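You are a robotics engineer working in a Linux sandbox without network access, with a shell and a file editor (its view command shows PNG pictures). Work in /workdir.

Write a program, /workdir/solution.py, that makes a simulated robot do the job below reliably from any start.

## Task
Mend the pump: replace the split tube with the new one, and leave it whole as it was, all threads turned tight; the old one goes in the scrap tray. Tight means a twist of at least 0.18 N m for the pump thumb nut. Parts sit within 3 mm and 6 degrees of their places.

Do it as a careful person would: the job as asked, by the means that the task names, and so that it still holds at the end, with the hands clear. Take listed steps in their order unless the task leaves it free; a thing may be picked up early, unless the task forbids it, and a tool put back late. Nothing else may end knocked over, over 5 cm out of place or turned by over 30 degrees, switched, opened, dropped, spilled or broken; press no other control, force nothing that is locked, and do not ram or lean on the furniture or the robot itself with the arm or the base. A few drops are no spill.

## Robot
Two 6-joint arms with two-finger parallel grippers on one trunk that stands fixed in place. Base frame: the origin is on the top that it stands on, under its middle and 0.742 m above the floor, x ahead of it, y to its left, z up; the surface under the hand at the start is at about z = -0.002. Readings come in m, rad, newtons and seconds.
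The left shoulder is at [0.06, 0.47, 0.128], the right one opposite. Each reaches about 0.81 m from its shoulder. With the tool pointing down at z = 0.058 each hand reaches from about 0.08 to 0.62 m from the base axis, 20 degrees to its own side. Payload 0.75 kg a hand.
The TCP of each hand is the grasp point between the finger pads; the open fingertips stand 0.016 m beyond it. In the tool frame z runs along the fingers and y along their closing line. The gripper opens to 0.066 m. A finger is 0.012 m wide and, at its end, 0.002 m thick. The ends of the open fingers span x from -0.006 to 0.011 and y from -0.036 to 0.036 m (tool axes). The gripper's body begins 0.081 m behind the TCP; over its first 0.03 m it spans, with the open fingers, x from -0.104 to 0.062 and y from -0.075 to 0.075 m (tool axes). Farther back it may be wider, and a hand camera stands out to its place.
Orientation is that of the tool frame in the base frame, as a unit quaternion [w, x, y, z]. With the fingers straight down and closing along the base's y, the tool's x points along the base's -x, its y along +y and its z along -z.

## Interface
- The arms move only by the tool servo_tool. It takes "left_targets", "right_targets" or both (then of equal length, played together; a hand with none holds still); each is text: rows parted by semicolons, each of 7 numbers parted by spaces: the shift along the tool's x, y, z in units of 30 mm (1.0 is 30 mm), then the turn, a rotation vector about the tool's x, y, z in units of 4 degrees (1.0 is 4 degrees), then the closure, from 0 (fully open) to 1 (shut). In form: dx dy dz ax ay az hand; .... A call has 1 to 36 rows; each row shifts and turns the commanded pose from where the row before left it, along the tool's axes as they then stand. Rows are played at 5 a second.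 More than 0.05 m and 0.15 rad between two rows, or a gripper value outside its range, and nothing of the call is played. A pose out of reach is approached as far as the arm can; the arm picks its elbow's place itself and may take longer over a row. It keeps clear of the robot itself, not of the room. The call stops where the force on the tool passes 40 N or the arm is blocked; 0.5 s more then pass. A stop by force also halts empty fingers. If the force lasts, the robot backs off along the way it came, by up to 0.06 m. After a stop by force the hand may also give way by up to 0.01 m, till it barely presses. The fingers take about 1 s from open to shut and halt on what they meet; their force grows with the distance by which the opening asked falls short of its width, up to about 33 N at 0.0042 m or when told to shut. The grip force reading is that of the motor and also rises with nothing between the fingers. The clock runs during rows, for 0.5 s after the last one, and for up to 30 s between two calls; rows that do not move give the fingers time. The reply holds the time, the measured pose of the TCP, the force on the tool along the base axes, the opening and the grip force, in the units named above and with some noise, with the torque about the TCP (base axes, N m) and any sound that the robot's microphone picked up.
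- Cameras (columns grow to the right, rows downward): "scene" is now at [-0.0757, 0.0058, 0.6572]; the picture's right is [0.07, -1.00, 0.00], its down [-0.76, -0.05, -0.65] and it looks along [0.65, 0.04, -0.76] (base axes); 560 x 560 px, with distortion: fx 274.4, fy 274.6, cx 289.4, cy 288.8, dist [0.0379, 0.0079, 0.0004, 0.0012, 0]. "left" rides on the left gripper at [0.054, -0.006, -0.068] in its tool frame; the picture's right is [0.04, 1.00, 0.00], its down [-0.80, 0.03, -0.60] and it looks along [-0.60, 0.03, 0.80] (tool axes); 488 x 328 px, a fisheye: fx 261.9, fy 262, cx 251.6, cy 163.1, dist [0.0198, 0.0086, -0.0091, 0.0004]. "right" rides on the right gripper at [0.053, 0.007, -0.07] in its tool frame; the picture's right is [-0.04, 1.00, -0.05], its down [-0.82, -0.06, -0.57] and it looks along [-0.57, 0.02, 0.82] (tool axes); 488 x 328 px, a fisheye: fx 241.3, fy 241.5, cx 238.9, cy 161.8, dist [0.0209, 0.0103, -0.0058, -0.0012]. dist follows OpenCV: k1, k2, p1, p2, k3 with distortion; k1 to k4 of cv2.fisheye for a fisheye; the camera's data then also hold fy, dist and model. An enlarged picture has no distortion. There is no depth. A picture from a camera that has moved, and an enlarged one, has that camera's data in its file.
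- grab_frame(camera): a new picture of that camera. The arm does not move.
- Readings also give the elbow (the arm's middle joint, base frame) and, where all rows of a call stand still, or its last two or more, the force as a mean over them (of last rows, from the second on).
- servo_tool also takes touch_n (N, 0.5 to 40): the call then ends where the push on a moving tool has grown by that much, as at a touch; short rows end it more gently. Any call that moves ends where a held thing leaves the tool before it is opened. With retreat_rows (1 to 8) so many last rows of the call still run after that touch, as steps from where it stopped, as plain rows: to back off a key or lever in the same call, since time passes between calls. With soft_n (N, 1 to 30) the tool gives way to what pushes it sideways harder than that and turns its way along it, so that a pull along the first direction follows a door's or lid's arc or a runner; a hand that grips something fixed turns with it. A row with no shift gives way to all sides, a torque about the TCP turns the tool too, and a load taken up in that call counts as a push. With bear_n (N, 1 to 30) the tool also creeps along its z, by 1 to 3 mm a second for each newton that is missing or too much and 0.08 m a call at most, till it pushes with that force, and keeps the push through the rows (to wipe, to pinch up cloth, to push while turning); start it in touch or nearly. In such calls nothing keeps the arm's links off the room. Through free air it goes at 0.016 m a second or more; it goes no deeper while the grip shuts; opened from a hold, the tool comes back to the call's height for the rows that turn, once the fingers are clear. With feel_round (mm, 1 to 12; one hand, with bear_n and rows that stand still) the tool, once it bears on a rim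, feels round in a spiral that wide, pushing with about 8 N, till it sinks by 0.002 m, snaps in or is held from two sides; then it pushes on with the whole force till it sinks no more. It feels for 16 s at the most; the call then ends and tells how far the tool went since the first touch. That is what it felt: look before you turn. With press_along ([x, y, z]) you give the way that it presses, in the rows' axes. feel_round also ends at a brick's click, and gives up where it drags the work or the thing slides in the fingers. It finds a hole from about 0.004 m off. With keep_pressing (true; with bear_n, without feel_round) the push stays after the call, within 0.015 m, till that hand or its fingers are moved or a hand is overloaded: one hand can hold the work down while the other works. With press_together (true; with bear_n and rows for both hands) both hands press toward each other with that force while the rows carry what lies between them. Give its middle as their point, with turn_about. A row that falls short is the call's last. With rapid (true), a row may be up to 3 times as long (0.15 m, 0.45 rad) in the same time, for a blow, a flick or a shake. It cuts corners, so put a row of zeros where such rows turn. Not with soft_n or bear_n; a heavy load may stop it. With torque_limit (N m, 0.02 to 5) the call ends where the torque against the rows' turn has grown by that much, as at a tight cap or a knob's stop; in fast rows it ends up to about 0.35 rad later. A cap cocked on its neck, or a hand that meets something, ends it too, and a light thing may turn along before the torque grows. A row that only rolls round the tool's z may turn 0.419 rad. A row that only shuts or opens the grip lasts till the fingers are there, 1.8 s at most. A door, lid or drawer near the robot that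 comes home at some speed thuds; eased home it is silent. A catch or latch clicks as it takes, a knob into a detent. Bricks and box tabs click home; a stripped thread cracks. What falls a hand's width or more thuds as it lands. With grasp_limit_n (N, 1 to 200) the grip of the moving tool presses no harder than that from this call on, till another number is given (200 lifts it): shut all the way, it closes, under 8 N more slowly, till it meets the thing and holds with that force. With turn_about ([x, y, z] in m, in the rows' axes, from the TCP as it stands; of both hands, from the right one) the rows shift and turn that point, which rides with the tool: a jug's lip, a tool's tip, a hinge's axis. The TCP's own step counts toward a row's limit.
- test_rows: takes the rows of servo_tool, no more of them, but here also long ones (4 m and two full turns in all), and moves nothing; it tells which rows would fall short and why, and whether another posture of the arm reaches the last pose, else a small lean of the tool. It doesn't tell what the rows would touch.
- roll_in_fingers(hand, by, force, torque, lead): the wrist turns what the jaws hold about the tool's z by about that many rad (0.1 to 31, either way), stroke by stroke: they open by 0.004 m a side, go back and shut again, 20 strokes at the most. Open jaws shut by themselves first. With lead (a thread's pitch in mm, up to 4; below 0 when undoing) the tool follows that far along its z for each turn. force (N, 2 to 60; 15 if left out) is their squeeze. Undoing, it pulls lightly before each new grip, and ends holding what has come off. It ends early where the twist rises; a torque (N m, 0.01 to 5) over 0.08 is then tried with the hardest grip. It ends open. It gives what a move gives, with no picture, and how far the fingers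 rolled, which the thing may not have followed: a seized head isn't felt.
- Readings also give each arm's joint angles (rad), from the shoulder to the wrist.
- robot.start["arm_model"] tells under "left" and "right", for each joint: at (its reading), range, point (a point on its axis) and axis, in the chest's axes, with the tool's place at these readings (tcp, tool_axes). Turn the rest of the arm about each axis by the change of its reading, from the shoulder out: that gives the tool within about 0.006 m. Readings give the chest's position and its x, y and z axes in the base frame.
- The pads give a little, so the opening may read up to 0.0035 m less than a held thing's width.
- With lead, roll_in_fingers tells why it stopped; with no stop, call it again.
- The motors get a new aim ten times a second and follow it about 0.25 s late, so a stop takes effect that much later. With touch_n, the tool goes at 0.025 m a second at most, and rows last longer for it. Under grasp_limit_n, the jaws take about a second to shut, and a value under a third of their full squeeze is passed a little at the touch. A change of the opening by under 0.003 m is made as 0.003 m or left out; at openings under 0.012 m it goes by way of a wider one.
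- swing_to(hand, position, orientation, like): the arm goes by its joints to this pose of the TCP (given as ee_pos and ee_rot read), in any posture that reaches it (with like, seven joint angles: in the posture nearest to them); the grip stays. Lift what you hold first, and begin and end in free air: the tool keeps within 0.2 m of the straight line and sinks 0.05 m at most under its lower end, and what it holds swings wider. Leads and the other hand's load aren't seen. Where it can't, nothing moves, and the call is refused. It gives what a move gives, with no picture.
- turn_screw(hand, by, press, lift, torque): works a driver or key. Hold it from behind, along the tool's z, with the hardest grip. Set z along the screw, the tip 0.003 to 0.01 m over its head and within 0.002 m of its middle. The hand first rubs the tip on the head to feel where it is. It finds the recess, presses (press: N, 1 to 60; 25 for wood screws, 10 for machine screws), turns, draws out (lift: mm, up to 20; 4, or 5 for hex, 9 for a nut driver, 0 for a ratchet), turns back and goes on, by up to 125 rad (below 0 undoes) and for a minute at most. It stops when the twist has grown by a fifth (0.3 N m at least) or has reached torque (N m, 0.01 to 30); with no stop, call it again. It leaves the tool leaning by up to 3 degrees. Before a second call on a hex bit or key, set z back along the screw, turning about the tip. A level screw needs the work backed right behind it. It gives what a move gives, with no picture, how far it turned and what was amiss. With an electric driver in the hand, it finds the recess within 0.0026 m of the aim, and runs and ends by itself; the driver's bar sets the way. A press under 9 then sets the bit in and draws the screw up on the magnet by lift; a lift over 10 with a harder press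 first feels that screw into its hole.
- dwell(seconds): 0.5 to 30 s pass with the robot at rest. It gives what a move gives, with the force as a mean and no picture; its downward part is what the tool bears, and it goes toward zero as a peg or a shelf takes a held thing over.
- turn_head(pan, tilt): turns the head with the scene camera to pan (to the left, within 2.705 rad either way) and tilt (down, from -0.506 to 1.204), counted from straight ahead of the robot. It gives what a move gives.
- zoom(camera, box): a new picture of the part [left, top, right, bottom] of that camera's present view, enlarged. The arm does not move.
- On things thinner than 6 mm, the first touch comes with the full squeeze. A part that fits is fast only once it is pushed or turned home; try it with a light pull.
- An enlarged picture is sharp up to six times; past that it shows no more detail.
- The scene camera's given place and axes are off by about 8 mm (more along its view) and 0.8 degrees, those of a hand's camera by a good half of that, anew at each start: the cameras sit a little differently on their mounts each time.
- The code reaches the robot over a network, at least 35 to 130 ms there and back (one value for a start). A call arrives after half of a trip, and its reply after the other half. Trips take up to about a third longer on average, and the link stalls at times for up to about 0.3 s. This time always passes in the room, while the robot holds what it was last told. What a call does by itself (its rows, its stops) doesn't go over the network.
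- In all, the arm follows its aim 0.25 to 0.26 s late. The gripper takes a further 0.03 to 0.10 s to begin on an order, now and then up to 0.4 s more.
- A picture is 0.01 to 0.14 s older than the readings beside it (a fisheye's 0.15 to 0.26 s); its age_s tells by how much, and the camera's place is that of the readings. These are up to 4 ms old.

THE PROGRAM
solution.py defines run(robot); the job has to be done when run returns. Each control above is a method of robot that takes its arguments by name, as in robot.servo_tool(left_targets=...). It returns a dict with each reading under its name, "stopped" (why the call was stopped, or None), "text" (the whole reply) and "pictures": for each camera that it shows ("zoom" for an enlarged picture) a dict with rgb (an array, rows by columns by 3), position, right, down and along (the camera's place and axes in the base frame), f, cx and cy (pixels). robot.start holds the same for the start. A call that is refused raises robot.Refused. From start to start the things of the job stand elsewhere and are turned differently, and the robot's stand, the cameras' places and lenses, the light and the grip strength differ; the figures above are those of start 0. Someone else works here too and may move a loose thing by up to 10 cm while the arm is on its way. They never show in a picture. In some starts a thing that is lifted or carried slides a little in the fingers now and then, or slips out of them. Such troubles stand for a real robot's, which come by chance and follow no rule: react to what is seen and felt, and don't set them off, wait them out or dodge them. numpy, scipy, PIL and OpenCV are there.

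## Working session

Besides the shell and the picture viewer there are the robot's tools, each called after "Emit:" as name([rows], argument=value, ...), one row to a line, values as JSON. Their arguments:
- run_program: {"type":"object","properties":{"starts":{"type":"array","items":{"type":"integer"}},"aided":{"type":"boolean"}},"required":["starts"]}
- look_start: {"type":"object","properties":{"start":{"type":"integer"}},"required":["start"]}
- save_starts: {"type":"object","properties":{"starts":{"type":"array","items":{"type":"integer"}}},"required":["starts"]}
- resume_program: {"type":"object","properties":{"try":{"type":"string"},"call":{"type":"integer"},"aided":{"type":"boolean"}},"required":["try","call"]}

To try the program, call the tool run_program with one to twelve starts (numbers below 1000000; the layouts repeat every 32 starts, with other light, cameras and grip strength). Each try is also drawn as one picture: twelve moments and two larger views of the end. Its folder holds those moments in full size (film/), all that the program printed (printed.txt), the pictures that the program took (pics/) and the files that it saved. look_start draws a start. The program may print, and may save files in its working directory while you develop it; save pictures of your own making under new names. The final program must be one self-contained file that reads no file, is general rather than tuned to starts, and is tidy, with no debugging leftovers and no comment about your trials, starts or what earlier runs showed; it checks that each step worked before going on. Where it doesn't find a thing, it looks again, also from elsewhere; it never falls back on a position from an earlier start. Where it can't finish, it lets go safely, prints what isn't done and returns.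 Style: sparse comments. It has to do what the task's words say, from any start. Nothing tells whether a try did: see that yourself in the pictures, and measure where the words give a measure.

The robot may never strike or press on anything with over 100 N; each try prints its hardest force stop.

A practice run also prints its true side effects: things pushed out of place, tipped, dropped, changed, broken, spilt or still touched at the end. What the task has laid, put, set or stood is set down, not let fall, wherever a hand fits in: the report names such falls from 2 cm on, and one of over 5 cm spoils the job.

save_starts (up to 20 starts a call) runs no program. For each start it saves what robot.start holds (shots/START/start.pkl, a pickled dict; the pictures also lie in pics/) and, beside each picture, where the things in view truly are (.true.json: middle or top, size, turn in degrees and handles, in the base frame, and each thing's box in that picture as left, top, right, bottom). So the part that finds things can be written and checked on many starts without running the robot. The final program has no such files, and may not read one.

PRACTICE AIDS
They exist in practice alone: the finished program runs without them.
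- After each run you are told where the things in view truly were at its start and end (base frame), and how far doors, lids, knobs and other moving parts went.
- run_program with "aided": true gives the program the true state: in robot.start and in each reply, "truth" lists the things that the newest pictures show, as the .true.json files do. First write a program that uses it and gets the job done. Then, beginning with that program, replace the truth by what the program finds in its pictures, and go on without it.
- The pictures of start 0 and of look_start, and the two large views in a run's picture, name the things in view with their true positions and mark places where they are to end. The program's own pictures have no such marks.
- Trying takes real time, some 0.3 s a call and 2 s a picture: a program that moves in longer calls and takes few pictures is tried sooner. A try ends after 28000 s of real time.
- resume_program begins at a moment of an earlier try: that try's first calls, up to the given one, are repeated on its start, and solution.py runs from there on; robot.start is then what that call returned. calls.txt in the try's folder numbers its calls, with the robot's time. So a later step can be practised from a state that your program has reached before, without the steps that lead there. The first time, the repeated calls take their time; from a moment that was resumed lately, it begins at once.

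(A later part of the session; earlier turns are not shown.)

Emit:
run_program(starts=[16,17,18,19,20,21,22,23,24,25,26,27], aided=false)

```text
start 16: the program ran to its end; ended at 1184 s after 678 calls; force stops 0; side effects: none; picture: runs/036_start16/film.png
truly, at the start (base frame, m): pump rotor middle [0.177, -0.004, 0.071], turned -80.0 degrees; new tube middle [0.197, 0.193, 0.025], turned 57.0 degrees; pump cover middle [0.172, -0.005, 0.091], turned -80.0 degrees; pump thumb nut middle [0.163, 0.047, 0.093], turned -80.0 degrees; pump thumb nut middle [0.181, -0.058, 0.093], turned -80.0 degrees; split tube middle [0.156, -0.008, 0.078], turned -80.0 degrees; scrap tray top [0.226, -0.266, 0.014], turned 102.0 degrees; detergent pump leaflet middle [0.46, -0.04, 0.131], turned -78.0 degrees; scrap tray middle [0.226, -0.266, 0.023], turned 102.0 degrees; detergent pump middle [0.172, -0.005, 0.056], turned -80.0 degrees; detergent pump board middle [0.191, -0.002, 0.01], turned -80.0 degrees
truly, at the end (base frame, m): pump rotor middle [0.177, -0.005, 0.071], turned -82.0 degrees; new tube middle [0.157, -0.008, 0.078], turned -81.0 degrees; pump cover middle [0.173, -0.005, 0.091], turned -81.0 degrees; pump thumb nut middle [0.165, 0.047, 0.093], turned -133.0 degrees; pump thumb nut middle [0.181, -0.058, 0.093], turned -164.0 degrees; split tube middle [0.232, -0.258, 0.029], turned -78.0 degrees; scrap tray top [0.228, -0.265, 0.014], turned 102.0 degrees; scrap tray middle [0.228, -0.265, 0.023], turned 102.0 degrees; detergent pump leaflet middle [0.46, -0.04, 0.131], turned -78.0 degrees; detergent pump middle [0.173, -0.005, 0.056], turned -81.0 degrees; detergent pump board middle [0.192, -0.002, 0.01], turned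 -80.0 degrees
The left nut is taken off.
The right nut is taken off.
The cover is taken off.
The split tube is laid in the scrap tray.
The new tube is fitted.
The cover is fitted.
The left nut is screwed on tight.
The right nut is screwed on tight.
The split tube is seen in the scrap tray at the end.

start 17: the program ran to its end; ended at 1130 s after 589 calls; force stops 0; side effects: none; picture: runs/036_start17/film.png
truly, at the start (base frame, m): pump rotor middle [0.235, -0.043, 0.065], turned -77.0 degrees; new tube middle [0.186, 0.159, 0.02], turned 175.0 degrees; pump cover middle [0.23, -0.045, 0.085], turned -77.0 degrees; pump thumb nut middle [0.219, 0.007, 0.088], turned -131.0 degrees; pump thumb nut middle [0.243, -0.096, 0.087], turned -77.0 degrees; split tube middle [0.214, -0.048, 0.071], turned -77.0 degrees; scrap tray top [0.286, -0.294, 0.009], turned 106.0 degrees; detergent pump middle [0.231, -0.044, 0.05], turned -77.0 degrees; detergent pump leaflet middle [0.491, 0.024, 0.126], turned -73.0 degrees; scrap tray middle [0.286, -0.294, 0.017], turned 106.0 degrees; detergent pump board middle [0.249, -0.04, 0.005], turned -77.0 degrees
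truly, at the end (base frame, m): pump rotor middle [0.235, -0.043, 0.065], turned -77.0 degrees; new tube middle [0.214, -0.049, 0.071], turned -77.0 degrees; pump cover middle [0.231, -0.044, 0.085], turned -77.0 degrees; pump thumb nut middle [0.219, 0.007, 0.087], turned -151.0 degrees; pump thumb nut middle [0.242, -0.096, 0.087], turned -64.0 degrees; split tube middle [0.29, -0.292, 0.024], turned -163.0 degrees; scrap tray top [0.286, -0.293, 0.009], turned 106.0 degrees; scrap tray middle [0.286, -0.293, 0.017], turned 106.0 degrees; detergent pump middle [0.231, -0.044, 0.05], turned -77.0 degrees; detergent pump board middle [0.249, -0.04, 0.005], turned -77.0 degrees; detergent pump leaflet middle [0.491, 0.024, 0.126], turned -73.0 degrees
The left nut is taken off.
The right nut is taken off.
The cover is taken off.
The split tube is laid in the scrap tray.
The new tube is fitted.
The cover is fitted.
The left nut is screwed on tight.
The right nut is screwed on tight.
The split tube is seen in the scrap tray at the end.

start 18: the program ran to its end; ended at 1225 s after 677 calls; force stops 0; side effects: none; picture: runs/036_start18/film.png
truly, at the start (base frame, m): pump rotor middle [0.311, -0.037, 0.074], turned -77.0 degrees; new tube middle [0.251, 0.132, 0.026], turned -173.0 degrees; pump cover middle [0.306, -0.039, 0.095], turned -77.0 degrees; pump thumb nut middle [0.294, 0.016, 0.097], turned -77.0 degrees; pump thumb nut middle [0.318, -0.093, 0.099], turned 136.0 degrees; split tube middle [0.289, -0.042, 0.081], turned -77.0 degrees; scrap tray top [0.387, -0.289, 0.014], turned 109.0 degrees; detergent pump middle [0.306, -0.038, 0.058], turned -77.0 degrees; detergent pump board middle [0.326, -0.034, 0.01], turned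 -77.0 degrees; scrap tray middle [0.387, -0.289, 0.023], turned 109.0 degrees; detergent pump leaflet middle [0.581, -0.001, 0.131], turned -80.0 degrees
truly, at the end (base frame, m): pump rotor middle [0.311, -0.038, 0.074], turned -78.0 degrees; new tube middle [0.29, -0.042, 0.081], turned -78.0 degrees; pump cover middle [0.307, -0.039, 0.095], turned -78.0 degrees; pump thumb nut middle [0.295, 0.015, 0.097], turned 24.0 degrees; pump thumb nut middle [0.318, -0.093, 0.097], turned -30.0 degrees; split tube middle [0.388, -0.288, 0.03], turned -161.0 degrees; scrap tray top [0.387, -0.29, 0.014], turned 109.0 degrees; scrap tray middle [0.387, -0.29, 0.023], turned 109.0 degrees; detergent pump middle [0.306, -0.039, 0.058], turned -78.0 degrees; detergent pump board middle [0.326, -0.035, 0.01], turned -77.0 degrees
The left nut is taken off.
The right nut is taken off.
The cover is taken off.
The split tube is laid in the scrap tray.
The new tube is fitted.
The cover is fitted.
The left nut is screwed on tight.
The right nut is screwed on tight.
The split tube is seen in the scrap tray at the end.

start 19: the program ran to its end; ended at 1180 s after 644 calls; force stops 0; side effects: none; picture: runs/036_start19/film.png
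truly, at the start (base frame, m): pump rotor middle [0.271, -0.034, 0.064], turned -79.0 degrees; new tube middle [0.217, 0.14, 0.02], turned -162.0 degrees; pump cover middle [0.266, -0.035, 0.084], turned -79.0 degrees; pump thumb nut middle [0.257, 0.016, 0.086], turned -79.0 degrees; pump thumb nut middle [0.276, -0.086, 0.086], turned -79.0 degrees; split tube middle [0.25, -0.038, 0.071], turned -79.0 degrees; scrap tray top [0.319, -0.276, 0.009], turned 100.0 degrees; detergent pump middle [0.266, -0.035, 0.049], turned -79.0 degrees; detergent pump board middle [0.285, -0.032, 0.005], turned -79.0 degrees; scrap tray middle [0.319, -0.276, 0.017], turned 100.0 degrees; detergent pump leaflet middle [0.542, 0.061, 0.126], turned -79.0 degrees
truly, at the end (base frame, m): pump rotor middle [0.271, -0.034, 0.064], turned -80.0 degrees; new tube middle [0.251, -0.038, 0.071], turned -80.0 degrees; pump cover middle [0.267, -0.034, 0.084], turned -80.0 degrees; pump thumb nut middle [0.258, 0.016, 0.086], turned 116.0 degrees; pump thumb nut middle [0.276, -0.086, 0.086], turned 59.0 degrees; split tube middle [0.32, -0.271, 0.024], turned -170.0 degrees; scrap tray top [0.32, -0.276, 0.009], turned 100.0 degrees; scrap tray middle [0.32, -0.276, 0.017], turned 100.0 degrees; detergent pump middle [0.267, -0.035, 0.049], turned -80.0 degrees; detergent pump board middle [0.285, -0.031, 0.005], turned -79.0 degrees; detergent pump leaflet middle [0.542, 0.061, 0.126], turned -79.0 degrees
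The left nut is taken off.
The right nut is taken off.
The cover is taken off.
The split tube is laid in the scrap tray.
The new tube is fitted.
The cover is fitted.
The left nut is screwed on tight.
The right nut is screwed on tight.
The split tube is seen in the scrap tray at the end.

start 20: the program ran to its end; ended at 1464 s after 802 calls; force stops 0; side effects: none; picture: runs/036_start20/film.png
truly, at the start (base frame, m): pump rotor middle [0.34, -0.057, 0.066], turned -86.0 degrees; new tube middle [0.328, 0.136, 0.019], turned 84.0 degrees; pump cover middle [0.335, -0.057, 0.087], turned -86.0 degrees; pump thumb nut middle [0.331, -0.002, 0.089], turned -86.0 degrees; pump thumb nut middle [0.339, -0.112, 0.091], turned -174.0 degrees; split tube middle [0.318, -0.058, 0.073], turned -86.0 degrees; scrap tray top [0.376, -0.302, 0.007], turned -88.0 degrees; detergent pump middle [0.335, -0.057, 0.05], turned -86.0 degrees; detergent pump board middle [0.355, -0.056, 0.003], turned -86.0 degrees; scrap tray middle [0.376, -0.302, 0.016], turned -88.0 degrees; detergent pump leaflet middle [0.605, -0.057, 0.124], turned -85.0 degrees
truly, at the end (base frame, m): pump rotor middle [0.34, -0.058, 0.066], turned -87.0 degrees; new tube middle [0.319, -0.059, 0.073], turned -86.0 degrees; pump cover middle [0.335, -0.058, 0.087], turned -86.0 degrees; pump thumb nut middle [0.333, -0.003, 0.089], turned -169.0 degrees; pump thumb nut middle [0.34, -0.113, 0.089], turned 156.0 degrees; split tube middle [0.383, -0.302, 0.023], turned -177.0 degrees; scrap tray top [0.377, -0.303, 0.007], turned -88.0 degrees; scrap tray middle [0.377, -0.303, 0.016], turned -88.0 degrees; detergent pump middle [0.336, -0.058, 0.05], turned -86.0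 degrees; detergent pump board middle [0.356, -0.057, 0.003], turned -86.0 degrees
The left nut is taken off.
The right nut is taken off.
The cover is taken off.
The split tube is laid in the scrap tray.
The new tube is fitted.
The cover is fitted.
The left nut is screwed on tight.
The right nut is screwed on tight.
The split tube is seen in the scrap tray at the end.

start 21: the program ran to its end; ended at 1152 s after 595 calls; force stops 0; side effects: none; picture: runs/036_start21/film.png
truly, at the start (base frame, m): pump rotor middle [0.276, -0.001, 0.07], turned -89.0 degrees; new tube middle [0.276, 0.143, 0.024], turned 178.0 degrees; pump cover middle [0.271, -0.002, 0.091], turned -89.0 degrees; pump thumb nut middle [0.27, 0.052, 0.093], turned -89.0 degrees; pump thumb nut middle [0.272, -0.055, 0.093], turned -89.0 degrees; split tube middle [0.254, -0.002, 0.077], turned -89.0 degrees; scrap tray top [0.287, -0.262, 0.012], turned 82.0 degrees; detergent pump middle [0.271, -0.002, 0.055], turned -89.0 degrees; scrap tray middle [0.287, -0.262, 0.021], turned 82.0 degrees; detergent pump board middle [0.291, -0.001, 0.008], turned -89.0 degrees; detergent pump leaflet middle [0.551, -0.007, 0.13], turned -89.0 degrees
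truly, at the end (base frame, m): pump rotor middle [0.276, -0.001, 0.07], turned -90.0 degrees; new tube middle [0.254, -0.002, 0.077], turned -90.0 degrees; pump cover middle [0.272, -0.001, 0.091], turned -90.0 degrees; pump thumb nut middle [0.271, 0.052, 0.093], turned -124.0 degrees; pump thumb nut middle [0.272, -0.055, 0.093], turned -129.0 degrees; split tube middle [0.292, -0.258, 0.028], turned -98.0 degrees; scrap tray top [0.288, -0.261, 0.012], turned 82.0 degrees; scrap tray middle [0.288, -0.261, 0.021], turned 82.0 degrees; detergent pump middle [0.271, -0.001, 0.055], turned -90.0 degrees; detergent pump board middle [0.291, -0.001, 0.008], turned -89.0 degrees
The left nut is taken off.
The right nut is taken off.
The cover is taken off.
The split tube is laid in the scrap tray.
The new tube is fitted.
The cover is fitted.
The left nut is screwed on tight.
The right nut is screwed on tight.
The split tube is seen in the scrap tray at the end.

start 22: the program ran to its end; ended at 1221 s after 637 calls; force stops 0; side effects: none; picture: runs/036_start22/film.png
truly, at the start (base frame, m): pump rotor middle [0.194, -0.042, 0.073], turned -78.0 degrees; new tube middle [0.22, 0.136, 0.026], turned 34.0 degrees; pump cover middle [0.189, -0.043, 0.094], turned -78.0 degrees; pump thumb nut middle [0.178, 0.01, 0.096], turned -78.0 degrees; pump thumb nut middle [0.201, -0.097, 0.098], turned -49.0 degrees; split tube middle [0.172, -0.047, 0.08], turned -78.0 degrees; scrap tray top [0.234, -0.293, 0.014], turned 100.0 degrees; detergent pump leaflet middle [0.458, 0.038, 0.131], turned -78.0 degrees; detergent pump middle [0.189, -0.043, 0.057], turned -78.0 degrees; detergent pump board middle [0.208, -0.039, 0.01], turned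 -78.0 degrees; scrap tray middle [0.234, -0.293, 0.022], turned 100.0 degrees
truly, at the end (base frame, m): pump rotor middle [0.194, -0.042, 0.073], turned -79.0 degrees; new tube middle [0.172, -0.047, 0.08], turned -79.0 degrees; pump cover middle [0.19, -0.042, 0.094], turned -78.0 degrees; pump thumb nut middle [0.179, 0.011, 0.096], turned 74.0 degrees; pump thumb nut middle [0.201, -0.097, 0.096], turned 132.0 degrees; split tube middle [0.24, -0.288, 0.03], turned -170.0 degrees; scrap tray top [0.235, -0.292, 0.014], turned 100.0 degrees; scrap tray middle [0.235, -0.292, 0.022], turned 100.0 degrees; detergent pump middle [0.19, -0.043, 0.057], turned -78.0 degrees; detergent pump board middle [0.209, -0.039, 0.01], turned -78.0 degrees; detergent pump leaflet middle [0.458, 0.038, 0.131], turned -78.0 degrees
The left nut is taken off.
The right nut is taken off.
The cover is taken off.
The split tube is laid in the scrap tray.
The new tube is fitted.
The cover is fitted.
The left nut is screwed on tight.
The right nut is screwed on tight.
The split tube is seen in the scrap tray at the end.

start 23: the program ran to its end; ended at 1101 s after 587 calls; force stops 0; side effects: none; picture: runs/036_start23/film.png
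truly, at the start (base frame, m): pump rotor middle [0.304, 0.003, 0.07], turned -77.0 degrees; new tube middle [0.352, 0.139, 0.025], turned -85.0 degrees; pump cover middle [0.299, 0.002, 0.091], turned -77.0 degrees; pump thumb nut middle [0.288, 0.054, 0.093], turned -77.0 degrees; pump thumb nut middle [0.312, -0.049, 0.094], turned 84.0 degrees; split tube middle [0.283, -0.001, 0.077], turned -77.0 degrees; scrap tray top [0.369, -0.224, 0.014], turned -81.0 degrees; scrap tray middle [0.369, -0.224, 0.022], turned -81.0 degrees; detergent pump middle [0.3, 0.002, 0.055], turned -77.0 degrees; detergent pump board middle [0.318, 0.007, 0.01], turned -77.0 degrees; detergent pump leaflet middle [0.54, 0.121, 0.131], turned -75.0 degrees
truly, at the end (base frame, m): pump rotor middle [0.305, 0.003, 0.07], turned -78.0 degrees; new tube middle [0.284, -0.003, 0.077], turned -78.0 degrees; pump cover middle [0.3, 0.002, 0.091], turned -78.0 degrees; pump thumb nut middle [0.289, 0.054, 0.093], turned 165.0 degrees; pump thumb nut middle [0.312, -0.05, 0.093], turned -75.0 degrees; split tube middle [0.372, -0.224, 0.029], turned -171.0 degrees; scrap tray top [0.37, -0.225, 0.014], turned -81.0 degrees; scrap tray middle [0.37, -0.225, 0.022], turned -81.0 degrees; detergent pump leaflet middle [0.54, 0.121, 0.131], turned -75.0 degrees; detergent pump middle [0.3, 0.002, 0.055], turned -78.0 degrees; detergent pump board middle [0.319, 0.006, 0.01], turned -77.0 degrees
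The left nut is taken off.
The right nut is taken off.
The cover is taken off.
The split tube is laid in the scrap tray.
The new tube is fitted.
The cover is fitted.
The left nut is screwed on tight.
The right nut is screwed on tight.
The split tube is seen in the scrap tray at the end.

start 24: the program ran to its end; ended at 1140 s after 585 calls; force stops 0; side effects: none; picture: runs/036_start24/film.png
truly, at the start (base frame, m): pump rotor middle [0.237, -0.047, 0.06], turned -100.0 degrees; new tube middle [0.329, 0.146, 0.016], turned -90.0 degrees; pump cover middle [0.233, -0.046, 0.08], turned -100.0 degrees; pump thumb nut middle [0.242, 0.005, 0.082], turned -100.0 degrees; pump thumb nut middle [0.224, -0.097, 0.083], turned -61.0 degrees; split tube middle [0.217, -0.043, 0.067], turned -100.0 degrees; scrap tray top [0.194, -0.291, 0.005], turned 87.0 degrees; detergent pump middle [0.233, -0.046, 0.045], turned -100.0 degrees; detergent pump board middle [0.251, -0.049, 0.001], turned -100.0 degrees; detergent pump leaflet middle [0.486, -0.174, 0.123], turned -96.0 degrees; scrap tray middle [0.194, -0.291, 0.014], turned 87.0 degrees
truly, at the end (base frame, m): pump rotor middle [0.237, -0.047, 0.06], turned -100.0 degrees; new tube middle [0.217, -0.044, 0.067], turned -100.0 degrees; pump cover middle [0.232, -0.046, 0.08], turned -100.0 degrees; pump thumb nut middle [0.242, 0.005, 0.082], turned 36.0 degrees; pump thumb nut middle [0.224, -0.097, 0.082], turned 33.0 degrees; split tube middle [0.196, -0.285, 0.02], turned -92.0 degrees; scrap tray top [0.194, -0.29, 0.005], turned 87.0 degrees; scrap tray middle [0.194, -0.29, 0.014], turned 87.0 degrees; detergent pump leaflet middle [0.486, -0.174, 0.123], turned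 -96.0 degrees; detergent pump middle [0.233, -0.046, 0.045], turned -100.0 degrees; detergent pump board middle [0.251, -0.049, 0.001], turned -100.0 degrees
The left nut is taken off.
The right nut is taken off.
The cover is taken off.
The split tube is laid in the scrap tray.
The new tube is fitted.
Setback: the cover is not where it was.
The cover is fitted.
The left nut is screwed on tight.
The right nut is screwed on tight.
The split tube is seen in the scrap tray at the end.

start 25: the program ran to its end; ended at 1099 s after 608 calls; force stops 0; side effects: none; picture: runs/036_start25/film.png
truly, at the start (base frame, m): pump rotor middle [0.369, -0.01, 0.068], turned -83.0 degrees; new tube middle [0.344, 0.152, 0.023], turned -60.0 degrees; pump cover middle [0.364, -0.01, 0.088], turned -83.0 degrees; pump thumb nut middle [0.358, 0.041, 0.09], turned -146.0 degrees; pump thumb nut middle [0.371, -0.062, 0.09], turned -117.0 degrees; split tube middle [0.348, -0.012, 0.074], turned -83.0 degrees; scrap tray top [0.414, -0.244, 0.012], turned 177.0 degrees; scrap tray middle [0.414, -0.244, 0.021], turned 177.0 degrees; detergent pump middle [0.364, -0.01, 0.053], turned -83.0 degrees; detergent pump board middle [0.383, -0.008, 0.008], turned -83.0 degrees; detergent pump leaflet middle [0.638, 0.006, 0.13], turned -81.0 degrees
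truly, at the end (base frame, m): pump rotor middle [0.369, -0.011, 0.068], turned -83.0 degrees; new tube middle [0.349, -0.014, 0.074], turned -83.0 degrees; pump cover middle [0.365, -0.011, 0.088], turned -83.0 degrees; pump thumb nut middle [0.359, 0.04, 0.09], turned 41.0 degrees; pump thumb nut middle [0.371, -0.064, 0.09], turned 94.0 degrees; split tube middle [0.417, -0.243, 0.027], turned 178.0 degrees; scrap tray top [0.415, -0.246, 0.012], turned 177.0 degrees; scrap tray middle [0.415, -0.246, 0.021], turned 177.0 degrees; detergent pump middle [0.365, -0.012, 0.053], turned -83.0 degrees; detergent pump board middle [0.384, -0.01, 0.008], turned -83.0 degrees
The left nut is taken off.
The right nut is taken off.
The cover is taken off.
The split tube is laid in the scrap tray.
The new tube is fitted.
The cover is fitted.
The left nut is screwed on tight.
The right nut is screwed on tight.
The split tube is seen in the scrap tray at the end.

start 26: the program ran to its end; ended at 1010 s after 533 calls; force stops 0; side effects: none; picture: runs/036_start26/film.png
truly, at the start (base frame, m): pump rotor middle [0.223, -0.027, 0.07], turned -79.0 degrees; new tube middle [0.142, 0.184, 0.023], turned 97.0 degrees; pump cover middle [0.218, -0.028, 0.091], turned -79.0 degrees; pump thumb nut middle [0.208, 0.026, 0.094], turned -69.0 degrees; pump thumb nut middle [0.228, -0.082, 0.093], turned -79.0 degrees; split tube middle [0.201, -0.032, 0.077], turned -79.0 degrees; scrap tray top [0.272, -0.295, 0.012], turned 109.0 degrees; scrap tray middle [0.272, -0.295, 0.02], turned 109.0 degrees; detergent pump middle [0.218, -0.028, 0.055], turned -79.0 degrees; detergent pump board middle [0.238, -0.025, 0.008], turned -79.0 degrees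; detergent pump leaflet middle [0.499, 0.002, 0.128], turned -81.0 degrees
truly, at the end (base frame, m): pump rotor middle [0.223, -0.028, 0.07], turned -80.0 degrees; new tube middle [0.201, -0.033, 0.077], turned -80.0 degrees; pump cover middle [0.218, -0.028, 0.091], turned -80.0 degrees; pump thumb nut middle [0.209, 0.025, 0.093], turned 99.0 degrees; pump thumb nut middle [0.228, -0.083, 0.093], turned 5.0 degrees; split tube middle [0.277, -0.293, 0.027], turned -160.0 degrees; scrap tray top [0.272, -0.295, 0.012], turned 109.0 degrees; scrap tray middle [0.272, -0.295, 0.02], turned 109.0 degrees; detergent pump middle [0.218, -0.029, 0.055], turned -80.0 degrees; detergent pump board middle [0.238, -0.025, 0.008], turned -79.0 degrees; detergent pump leaflet middle [0.499, 0.002, 0.128], turned -81.0 degrees
The left nut is taken off.
The right nut is taken off.
The cover is taken off.
The split tube is laid in the scrap tray.
The new tube is fitted.
The cover is fitted.
The left nut is screwed on tight.
The right nut is screwed on tight.
The split tube is seen in the scrap tray at the end.

start 27: the program ran to its end; ended at 1193 s after 622 calls; force stops 0; side effects: none; picture: runs/036_start27/film.png
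truly, at the start (base frame, m): pump rotor middle [0.308, -0.049, 0.066], turned -87.0 degrees; new tube middle [0.351, 0.142, 0.022], turned -99.0 degrees; pump cover middle [0.304, -0.049, 0.086], turned -87.0 degrees; pump thumb nut middle [0.301, 0.003, 0.089], turned 75.0 degrees; pump thumb nut middle [0.307, -0.101, 0.088], turned -87.0 degrees; split tube middle [0.287, -0.05, 0.073], turned -87.0 degrees; scrap tray top [0.317, -0.293, 0.011], turned 98.0 degrees; scrap tray middle [0.317, -0.293, 0.02], turned 98.0 degrees; detergent pump middle [0.304, -0.049, 0.052], turned -87.0 degrees; detergent pump board middle [0.323, -0.048, 0.007], turned -87.0 degrees; detergent pump leaflet middle [0.574, -0.078, 0.129], turned -85.0 degrees
truly, at the end (base frame, m): pump rotor middle [0.309, -0.048, 0.066], turned -87.0 degrees; new tube middle [0.288, -0.05, 0.073], turned -88.0 degrees; pump cover middle [0.305, -0.048, 0.086], turned -87.0 degrees; pump thumb nut middle [0.302, 0.003, 0.088], turned 137.0 degrees; pump thumb nut middle [0.307, -0.1, 0.088], turned 111.0 degrees; split tube middle [0.321, -0.291, 0.026], turned -172.0 degrees; scrap tray top [0.317, -0.293, 0.011], turned 98.0 degrees; scrap tray middle [0.317, -0.293, 0.02], turned 98.0 degrees; detergent pump middle [0.304, -0.049, 0.052], turned -87.0 degrees; detergent pump board middle [0.323, -0.048, 0.007], turned -87.0 degrees; detergent pump leaflet middle [0.574, -0.078, 0.129], turned -85.0 degrees
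The left nut is taken off.
The right nut is taken off.
The cover is taken off.
The split tube is laid in the scrap tray.
The new tube is fitted.
The cover is fitted.
The left nut is screwed on tight.
The right nut is screwed on tight.
The split tube is seen in the scrap tray at the end.
```

```bash
cd /workdir && cmp solution.py old/final_036.py && echo same && wc -l solution.py && ls runs | tail -14 && cat runs/036_start24*/printed.txt
```

```text
same
1625 solution.py
035_start205
035_start207
036_start16
036_start17
036_start18
036_start19
036_start20
036_start21
036_start22
036_start23
036_start24
036_start25
036_start26
036_start27
The left nut is taken off.
The right nut is taken off.
The cover is taken off.
The split tube is laid in the scrap tray.
The new tube is fitted.
Setback: the cover is not where it was.
The cover is fitted.
The left nut is screwed on tight.
The right nut is screwed on tight.
The split tube is seen in the scrap tray at the end.
```

```bash
cd /workdir && sed -n 1,420p solution.py
```

```text
"""Replace the tube of a roller pump: nuts off, cover off, tubes swapped, cover on, nuts tight."""
import cv2
import numpy as np
from scipy.optimize import least_squares
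from scipy.spatial import ConvexHull
from scipy.spatial.transform import Rotation

MM = 1e-3
DEG = np.pi / 180
DOWN = np.diag([-1.0, 1.0, -1.0])


class Trouble(Exception):
    """A step did not work."""


# ---------------------------------------------------------------- poses

def pose(R=None, p=(0, 0, 0)):
    T = np.eye(4)
    if R is not None:
        T[:3, :3] = R
    T[:3, 3] = p
    return T


def shift(x=0.0, y=0.0, z=0.0):
    return pose(None, (x, y, z))


def rotv(v):
    return cv2.Rodrigues(np.array(v, float))[0]


def logr(T):
    return Rotation.from_matrix(T[:3, :3]).as_rotvec()


def rz(angle):
    return rotv([0, 0, angle])


def inv(T):
    return pose(T[:3, :3].T, -T[:3, :3].T @ T[:3, 3])


def apply(T, points):
    return np.asarray(points) @ T[:3, :3].T + T[:3, 3]


def twist(x):
    return pose(rotv(x[3:6]), x[:3])


def untwist(T):
    return np.r_[T[:3, 3], logr(T)]


def nudged(T, x):
    return pose(rotv(x[3:6]) @ T[:3, :3], T[:3, 3] + x[:3])


def miss(goal, T):
    return np.r_[goal[:3, 3] - T[:3, 3], logr(goal[:3, :3] @ T[:3, :3].T)]


def norm(v):
    return np.linalg.norm(v, axis=-1)


def unit(v):
    return v / np.maximum(norm(v), 1e-12)[..., None]


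def wrap(angle):
    return (angle + np.pi) % (2 * np.pi) - np.pi


def yaw_of(T):
    return np.arctan2(T[1, 0], T[0, 0])


def tilt_of(T):
    return np.arccos(np.clip(T[2, 2], -1, 1))


def spread(side, up, tilt, turn):
    """Standard deviations of a pose, given in mm and degrees."""
    return np.array([side * MM, side * MM, up * MM, tilt * DEG, tilt * DEG, turn * DEG])


# ---------------------------------------------------------------- fitting shapes to pictures

# Colours count for more than brightness, which changes with the hand's shadow.
VIVID = (1.6 * np.eye(3) - 0.7 / 3).astype(np.float32)


class Solid:
    """Convex hull of some points, grown by a rounding radius."""

    def __init__(self, points, radius, colour, weight=1.0, alpha=1.0, shade=0.28):
        self.v, self.r = np.array(points, float), radius
        self.colour, self.weight, self.alpha, self.shade = colour @ VIVID, weight, alpha, shade
        hull = ConvexHull(self.v)
        eq = hull.equations
        edges = np.array([(*np.delete(corners, k), f, g)
                          for f, (corners, others) in enumerate(zip(hull.simplices, hull.neighbors))
                          for k, g in enumerate(others) if f < g and eq[f, :3] @ eq[g, :3] < 0.9999])
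        self.ends, self.sides = edges[:, :2], eq[edges[:, 2:], :3]
        eq = eq[np.unique(np.round(eq[:, :3], 4) + 0.0, axis=0, return_index=True)[1]]
        self.n, self.d = eq[:, :3], eq[:, 3] - radius
        self.centre = self.v.mean(0)
        self.reach = norm(self.v - self.centre).max() + 2 * radius

    def hit(self, eye, rays):
        to = self.centre - eye
        near = np.flatnonzero(to @ to - (rays @ to) ** 2 < self.reach ** 2)
        slope = rays[near] @ self.n.T
        t = -(self.n @ eye + self.d) / np.where(np.abs(slope) < 1e-12, 1e-12, slope)
        enter = np.where(slope < 0, t, -np.inf)
        ok = (enter.max(1) < np.where(slope < 0, np.inf, t).min(1)) & (enter.max(1) > 0)
        return near[ok], enter[ok].max(1), self.n[enter[ok].argmax(1)]

    def outline(self, eye, pitch):
        a, b = self.v[self.ends[:, 0]], self.v[self.ends[:, 1]]
        front = np.einsum('ekj,ej->ek', self.sides, eye - a) > self.r
        rim = front[:, 0] != front[:, 1]
        crease = front.all(1) & ((self.sides[:, 0] * self.sides[:, 1]).sum(1) < 0.6)
        e = np.flatnonzero(rim | crease)
        arc = np.r_[0, np.cumsum(norm(unit(a[e] - eye) - unit(b[e] - eye)))]
        at = np.interp(np.arange(pitch / 2, arc[-1] - 1e-9, pitch), arc, np.arange(len(arc)))
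        e = e[at.astype(int)]
        points = a[e] + at[:, None] % 1 * (b - a)[e]
        mid = unit(self.sides[e].sum(1))
        out = unit(np.cross((b - a)[e], points - eye))
        out *= np.where((out * mid).sum(1) < 0, -1, 1)[:, None]
        return points + self.r * np.where(rim[e, None], out, mid), out, np.where(rim[e], 1, 0.3) * self.weight


def camera_pose(picture):
    U, _, V = np.linalg.svd(np.column_stack([picture['right'], picture['down'], picture['along']]))
    return pose(U @ V, picture['position'])


def lens_pixels(picture, xy):
    xy = np.asarray(xy, float)
    r, k = np.maximum(norm(xy), 1e-9), picture.get('dist')
    if k is None:
        gain = np.ones_like(r)
    elif picture.get('model') == 'fisheye':
        t = np.arctan(r)
        gain = t * (1 + k[0] * t ** 2 + k[1] * t ** 4 + k[2] * t ** 6 + k[3] * t ** 8) / r
    else:
        gain = 1 + k[0] * r ** 2 + k[1] * r ** 4
    return xy * gain[..., None] * [picture['f'], picture.get('fy', picture['f'])] + [picture['cx'], picture['cy']]


class View:
    """An enlarged picture, which is a plain pinhole view."""

    def __init__(self, picture):
        self.rgb, self.f = picture['rgb'].astype(np.float32) @ VIVID, picture['f']
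        self.c = np.array([picture['cx'], picture['cy']])
        self.size = np.array(self.rgb.shape[1::-1])
        self.told = camera_pose(picture)
        self.blurred = {}

    def pixels(self, points):
        return points[..., :2] / np.maximum(points[..., 2:], 1e-4) * self.f + self.c

    def rays(self, uv):
        return unit(np.concatenate([(uv - self.c) / self.f, np.ones(np.shape(uv)[:-1] + (1,))], -1))

    def blank(self, points):
        """Paint over whatever has these corners."""
        outline = cv2.convexHull(np.clip(self.pixels(points), -1e4, 1e4).astype(np.int32))
        for thickness in (cv2.FILLED, 12):
            cv2.drawContours(self.rgb, [outline], 0, np.median(self.rgb, (0, 1)).tolist(), thickness)

    def sample(self, uv, blur):
        if blur not in self.blurred:
            self.blurred[blur] = cv2.GaussianBlur(self.rgb, (0, 0), blur)
        return cv2.remap(self.blurred[blur], uv.astype(np.float32), None, cv2.INTER_LINEAR,
                         borderMode=cv2.BORDER_REPLICATE)


def trace(view, shapes, poses, uv):
    """Expected colour and depth at some pixels; the poses are in the camera's frame."""
    rays = view.rays(uv)
    depth, colour = np.full(len(rays), 9.0), np.full((len(rays), 3), 165.0)
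    for opaque in (True, False):
        for shape, T in zip(shapes, poses):
            eye, local, up = inv(T)[:3, 3], rays @ T[:3, :3], view.told[2, :3] @ T[:3, :3]
            for solid in shape:
                if (solid.alpha == 1) != opaque:
                    continue
                k, t, n = solid.hit(eye, local)
                ok = t < depth[k]
                lit = solid.colour * (1 - solid.shade * np.minimum(1 - n[ok] @ up, 1))[:, None]
                colour[k[ok]] += solid.alpha * (lit - colour[k[ok]])
                if opaque:
                    depth[k[ok]] = t[ok]
    return colour, depth


class Edges:
    """Points on the visible edges of the wanted shapes, with the colour step expected across each."""

    def __init__(self, view, shapes, poses, wanted, pitch=4.0):
        rows = []
        for i in wanted:
            T = poses[i]
            for solid in shapes[i]:
                if solid.weight:
                    P, N, w = solid.outline(inv(T)[:3, 3], pitch / view.f)
                    rows.append(np.c_[P, N, apply(T, P), N @ T[:2, :3].T, w, np.full(len(P), i)])
        A = np.vstack(rows)
        uv = view.pixels(A[:, 6:9])
        inside = (A[:, 8] > 0.01) & (uv > 3).all(1) & (uv < view.size - 4).all(1)
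        A, uv = A[inside], uv[inside]
        n, k, far = unit(A[:, 9:11]), len(A), norm(A[:, 6:9])
        colour, depth = trace(view, shapes, poses, np.r_[uv + 2.5 * n, uv - 2.0 * n])
        step = colour[:k] - colour[k:]
        ok = (np.minimum(depth[:k], depth[k:] + 6 * MM) > far * (1 - 5 / view.f) - 2 * MM) & (norm(step) > 22)
        if ok.sum() < 12:
            raise Trouble('nothing of it is in view')
        self.view, self.P, self.N, self.shape = view, A[ok, :3], A[ok, 3:6], A[ok, 12].astype(int)
        self.step, self.contrast = unit(step[ok]), norm(step[ok])
        self.w = A[ok, 11] * np.clip(self.contrast / 70, 0, 1)
        self.found = np.zeros(ok.sum())

    def project(self, poses):
        T = np.array(poses)[self.shape]
        points = np.einsum('nij,nj->ni', T[:, :3, :3], self.P) + T[:, :3, 3]
        return self.view.pixels(points), unit(np.einsum('nij,nj->ni', T[:, :2, :3], self.N))

    def match(self, uv, n, reach, blur):
        """How far along its normal each edge lies in the picture, and how clearly it shows."""
        d = max(0.5, blur / 2)
        s = np.arange(-int(reach / d) - 2, int(reach / d) + 3) * d
        line = uv[:, None] + s[None, :, None] * n[:, None]
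        beside = n[:, None, ::-1] * [1, -1] * 1.5 * max(1, blur)
        values = sum(self.view.sample(line + k * beside, blur) for k in (-1, 0, 1)) / 3
        slope = (values[:, 2:] - values[:, :-2]) * 1.25 * np.hypot(blur, 1.0) / d
        g = np.einsum('nkc,nc->nk', slope, self.step)
        g *= np.clip(g / (norm(slope) + 1e-6), 0, 1)
        mid = g[:, 1:-1]
        strength = np.maximum(mid, 0) / (0.5 * self.contrast[:, None])
        peak = (mid >= g[:, 2:]) & (mid > g[:, :-2]) & (mid > 7)
        merit = peak * strength / (1 + strength) * np.exp(-(s[2:-2] / reach) ** 2)
        i, k = np.arange(len(uv)), merit.argmax(1)
        a, b, c = g[i, k], g[i, k + 1], g[i, k + 2]
        off = s[k + 2] + d * np.clip(0.5 * (a - c) / np.minimum(a - 2 * b + c, -1e-6), -0.5, 0.5)
        return off, peak[i, k] * np.clip(2 * strength[i, k] - 0.2, 0, 1)

    def slide(self, poses, reach, turns=(0,), growths=(1,)):
        """The shift, turn and growth in the picture that match best: its score and the moved points."""
        uv, n = self.project(poses)
        k = 3 if reach < 45 else 4
        small = cv2.GaussianBlur(self.view.rgb, (0, 0), 0.8 * k)[::k, ::k]
        G = np.concatenate([cv2.Sobel(small, -1, 1, 0), cv2.Sobel(small, -1, 0, 1)], 2) / 8
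        G /= norm(G)[..., None] + 8
        d = np.arange(-int(reach / k) - 1, int(reach / k) + 2)
        size = [cv2.getOptimalDFTSize(v + len(d)) for v in G.shape[:2]]
        spectrum = np.fft.rfft2(G, size, (0, 1))
        expected = np.c_[self.step * n[:, :1], self.step * n[:, 1:]] * (self.w / self.w.sum())[:, None]
        mid, best = uv.mean(0), (-1, uv)
        for turn in turns:
            for growth in growths:
                moved = (uv - mid) @ rz(turn)[:2, :2].T * growth + mid
                p = np.round(moved / k).astype(int)
                stamp = np.zeros(size + [6], np.float32)
                np.add.at(stamp, (p[:, 1] % size[0], p[:, 0] % size[1]), expected)
                score = np.fft.irfft2((spectrum * np.fft.rfft2(stamp, axes=(0, 1)).conj()).sum(2), size)[np.ix_(d, d)]
                y, x = np.unravel_index(score.argmax(), score.shape)
                if score[y, x] > best[0]:
                    best = (score[y, x], moved + [d[x] * k, d[y] * k])
        return best

    def score(self, shapes=None):
        w = self.w if shapes is None else self.w * np.isin(self.shape, shapes)
        return w @ self.found / (w.sum() + 2)


def fit(view, shapes, place, wanted, size, search=0, turns=(0,), growths=(1,), steady=0):
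    """Fit x, which has a unit normal prior; place(x) gives the poses of the shapes in the camera's frame.

    The last `steady` entries of x move only in the fine stages.
    """
    x, eye = np.zeros(size), np.eye(size)

    def linearise():
        uv, n = edges.project(place(x))
        return uv, n, np.stack([(edges.project(place(x + 1e-3 * d))[0] - uv) / 1e-3 for d in eye], -1)

    stages = [(10, 2.0), (6, 1.2), (3, 0.7), (2.5, 0.7)]
    if search:
        edges = Edges(view, shapes, place(x), wanted)
        goal = edges.slide(place(x), search, turns, growths)[1]
        for _ in range(3):
            uv, _, J = linearise()
            J = J.reshape(-1, size)
            x += np.linalg.solve(2 * J.T @ J / len(J) + eye, 2 * J.T @ (goal - uv).ravel() / len(J) - x)
        stages.insert(0, (16, 3.0))
    for reach, blur in stages:
        edges = Edges(view, shapes, place(x), wanted)
        _, n, J = linearise()
        J = np.einsum('nk,nkj->nj', n, J) * (np.arange(size) < size - steady * (reach > 5))
        for _ in range(3):
            off, seen = edges.match(*edges.project(place(x)), reach, blur)
            dx = np.zeros(size)
            for width in (1, 0.5, 0.3, 0.3):
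                w = edges.w * seen / (1 + ((off - J @ dx) / (width * reach)) ** 2) ** 2 * 0.6 / reach
                dx = np.linalg.solve(J.T @ (w[:, None] * J) + eye, J.T @ (w * off) - x)
                edges.found = seen * (np.abs(off - J @ dx) < 1.6)
            x += dx
    return x, edges


# ---------------------------------------------------------------- shapes (mm, at nominal size)

GREY, DARK, BLUE, BLACK = (215, 215, 220), (62, 62, 74), (62, 92, 160), (45, 45, 48)
BRASS, WHITE, CREAM, TAN = (210, 175, 40), (245, 245, 248), (250, 245, 225), (205, 175, 125)
ORANGE, BROWN, RED = (235, 125, 85), (175, 125, 70), (215, 60, 65)
STUD = 52


def box(x, y, z, r, colour, **more):
    x, y, z = ((min(v) + r, max(v) - r) for v in (x, y, z))
    return [(a, b, c) for a in x for b in y for c in z], r, colour, more


def rod(a, b, radius, r, colour, sides=24, **more):
    a, b = np.array(a, float), np.array(b, float)
    w = unit(b - a)
    u = unit(np.cross(w, [0, 0, 1] if abs(w[2]) < 0.9 else [1, 0, 0]))
    t = np.arange(sides)[:, None] * 2 * np.pi / sides
    ring = (radius - r) * (1 + (np.pi / sides) ** 2 / 3) * (np.cos(t) * u + np.sin(t) * np.cross(w, u))
    return np.r_[a + r * w + ring, b - r * w + ring], r, colour, more


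def build(plan, scale=1.0):
    return [Solid(np.array(p) * MM * scale, r * MM * scale, colour, **more) for p, r, colour, more in plan]


def pump_plan():
    """Origin on the top face under the rotor, x through the studs, y from the tube's bar to its bend."""
    plan = [box((-64.9, 64.9), (-60.05, 60.05), (-50.5, 0), 3, GREY),
            box((-62.5, 62.5), (-60.25, -57), (-22.5, -2.2), 0, (30, 85, 130), weight=0.5),
            box((-18.5, 18.5), (-59.3, -56.3), (-0.5, 8.5), 0.5, DARK)]
    for m in (-1, 1):
        plan += [box((m * 35.9, m * 46.3), (-42.6, 1), (-0.5, 18.4), 0.5, DARK),
                 box((m * 40.6, m * 46.3), (-59.3, -42.6), (-0.5, 18.4), 0.5, DARK),
                 rod((m * STUD, 0, 0), (m * STUD, 0, 18), 8.3, 0.3, DARK),
                 rod((m * STUD, 0, 18), (m * STUD, 0, 37.4), 2.7, 0.5, (190, 190, 200), 12, weight=0.6)]
    plan.append(rod((0, 0, 0), (0, 0, 16.35), 11.15, 0.5, ORANGE))
    for a in np.array([90, 210, 330]) * DEG:
        x, y = 16.5 * np.cos(a), 16.5 * np.sin(a)
        spoke = np.array(box((0, 17), (-3, 3), (14, 16.35), 0, ORANGE)[0]) @ rz(a).T
        plan += [rod((x, y, 0), (x, y, 14), 7, 0.5, GREY, 12, weight=0), (spoke, 0, ORANGE, dict(weight=0))]
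    bed = [(36, -56), (-36, -56)] + [(36 * np.cos(a), 36 * np.sin(a)) for a in np.arange(9) * np.pi / 8]
    plan.append(([(x, y, z) for x, y in bed for z in (-1, 0.05)], 0, (150, 150, 153), dict(weight=0)))
    for k in range(8):
        plan.append(([(r * np.cos(a), r * np.sin(a), z) for a in (k * np.pi / 8, (k + 1) * np.pi / 8)
                      for r in (36.2, 43.7) for z in (0, 18.4)], 0, DARK, {}))
    return plan


def board_plan():
    return [box((-334, 334), (-102, 139), (-61, -50), 0.5, BLUE, weight=0)]


def cover_plan():
    return [box((-63.1, 63.1), (-47.3, 46.2), (0, 4.5), 0, (70, 90, 98), alpha=0.72),
            rod((0, 0, 3.3), (0, 0, 18.8), 11, 1.2, (58, 56, 72))]


def nut_plan():
    lobe = [(-15, 12.2), (-5.5, 13), (5.5, 13), (15, 12.2)]
    plan = [([rz((first + a + b) * DEG) @ [r, 0, z] for a in range(0, 360, 90) for b, r in lobe for z in (4, 13.4)],
             0, BRASS, {}) for first in (0, 30, 60)]
    return plan + [rod((0, 0, 0), (0, 0, 4), 9.35, 0, BRASS, 16, weight=0.3),
                   rod((0, 0, -0.1), (0, 0, 13.5), 2.9, 0, (170, 140, 50), 12)]


def tray_plan():
    half = [(75, -73), (75, 73), (68, 80), (-68, 80)]
    rim = np.array(half + [(-x, -y) for x, y in half])
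    floor = [(*0.95 * corner, z) for corner in rim for z in (0, 4)]
    section = ((0.92, 0), (0.95, 0), (1, 24.5), (0.96, 24.5))
    walls = [[(*k * corner, z) for corner in ends for k, z in section] for ends in zip(rim, np.roll(rim, 1, 0))]
    return [(points, 0, RED, dict(shade=0)) for points in [floor] + walls]


def tube_plan(bar, hose):
    plan = [box((-39.75, 39.75), (-55.8, -42.9), (0, 17.3), 0.8, bar),
            box((-14.7, 14.7), (-55.8, -49.6), (16.5, 31.15), 0.8, bar)]
    bend = [(30.6 * np.cos(a), 30.6 * np.sin(a), 4.6) for a in np.arange(9) * np.pi / 8]
    path = [(30.6, -42.9, 4.6)] + bend + [(-30.6, -42.9, 4.6)]
    plan += [rod(a, b, 4.5, 0, hose, 12) for a, b in zip(path, path[1:])]
    return plan + [rod((x, -55.8, 7.3), (x, -70.6, 7.3), 3.6, 0.5, bar, 12) for x in (-30.6, 30.6)]


def leaflet_plan():
    """The room behind the board, where the leaflet leans."""
    return [([(x, y, z) for x in (-300, 300) for y, z in ((152, -61), (290, 200), (500, 200), (500, -61))], 0, WHITE, {})]


def hand_points(gap):
    """Points on the outside of an open hand, in the tool's frame."""
    side = gap / MM / 2
    finger = [(x, side + y, z) for xs, y, z in (((-2, 8), 2, 16), ((-9, 12), 11, -4), ((-17, 16), 20, -24),
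                                                ((-25, 21), 32, -50)) for x in xs]
    body = [(-30, 75, -81), (30, 75, -81), (-65, 30, -81), (-104, 25, -81), (-104, 25, -120), (70, 20, -55)]
    return np.vstack([np.array(finger + body) * [1, m, 1] for m in (-1, 1)]) * MM


def fingers_plan(gap):
    plan = []
    for m in (-1, 1):
```

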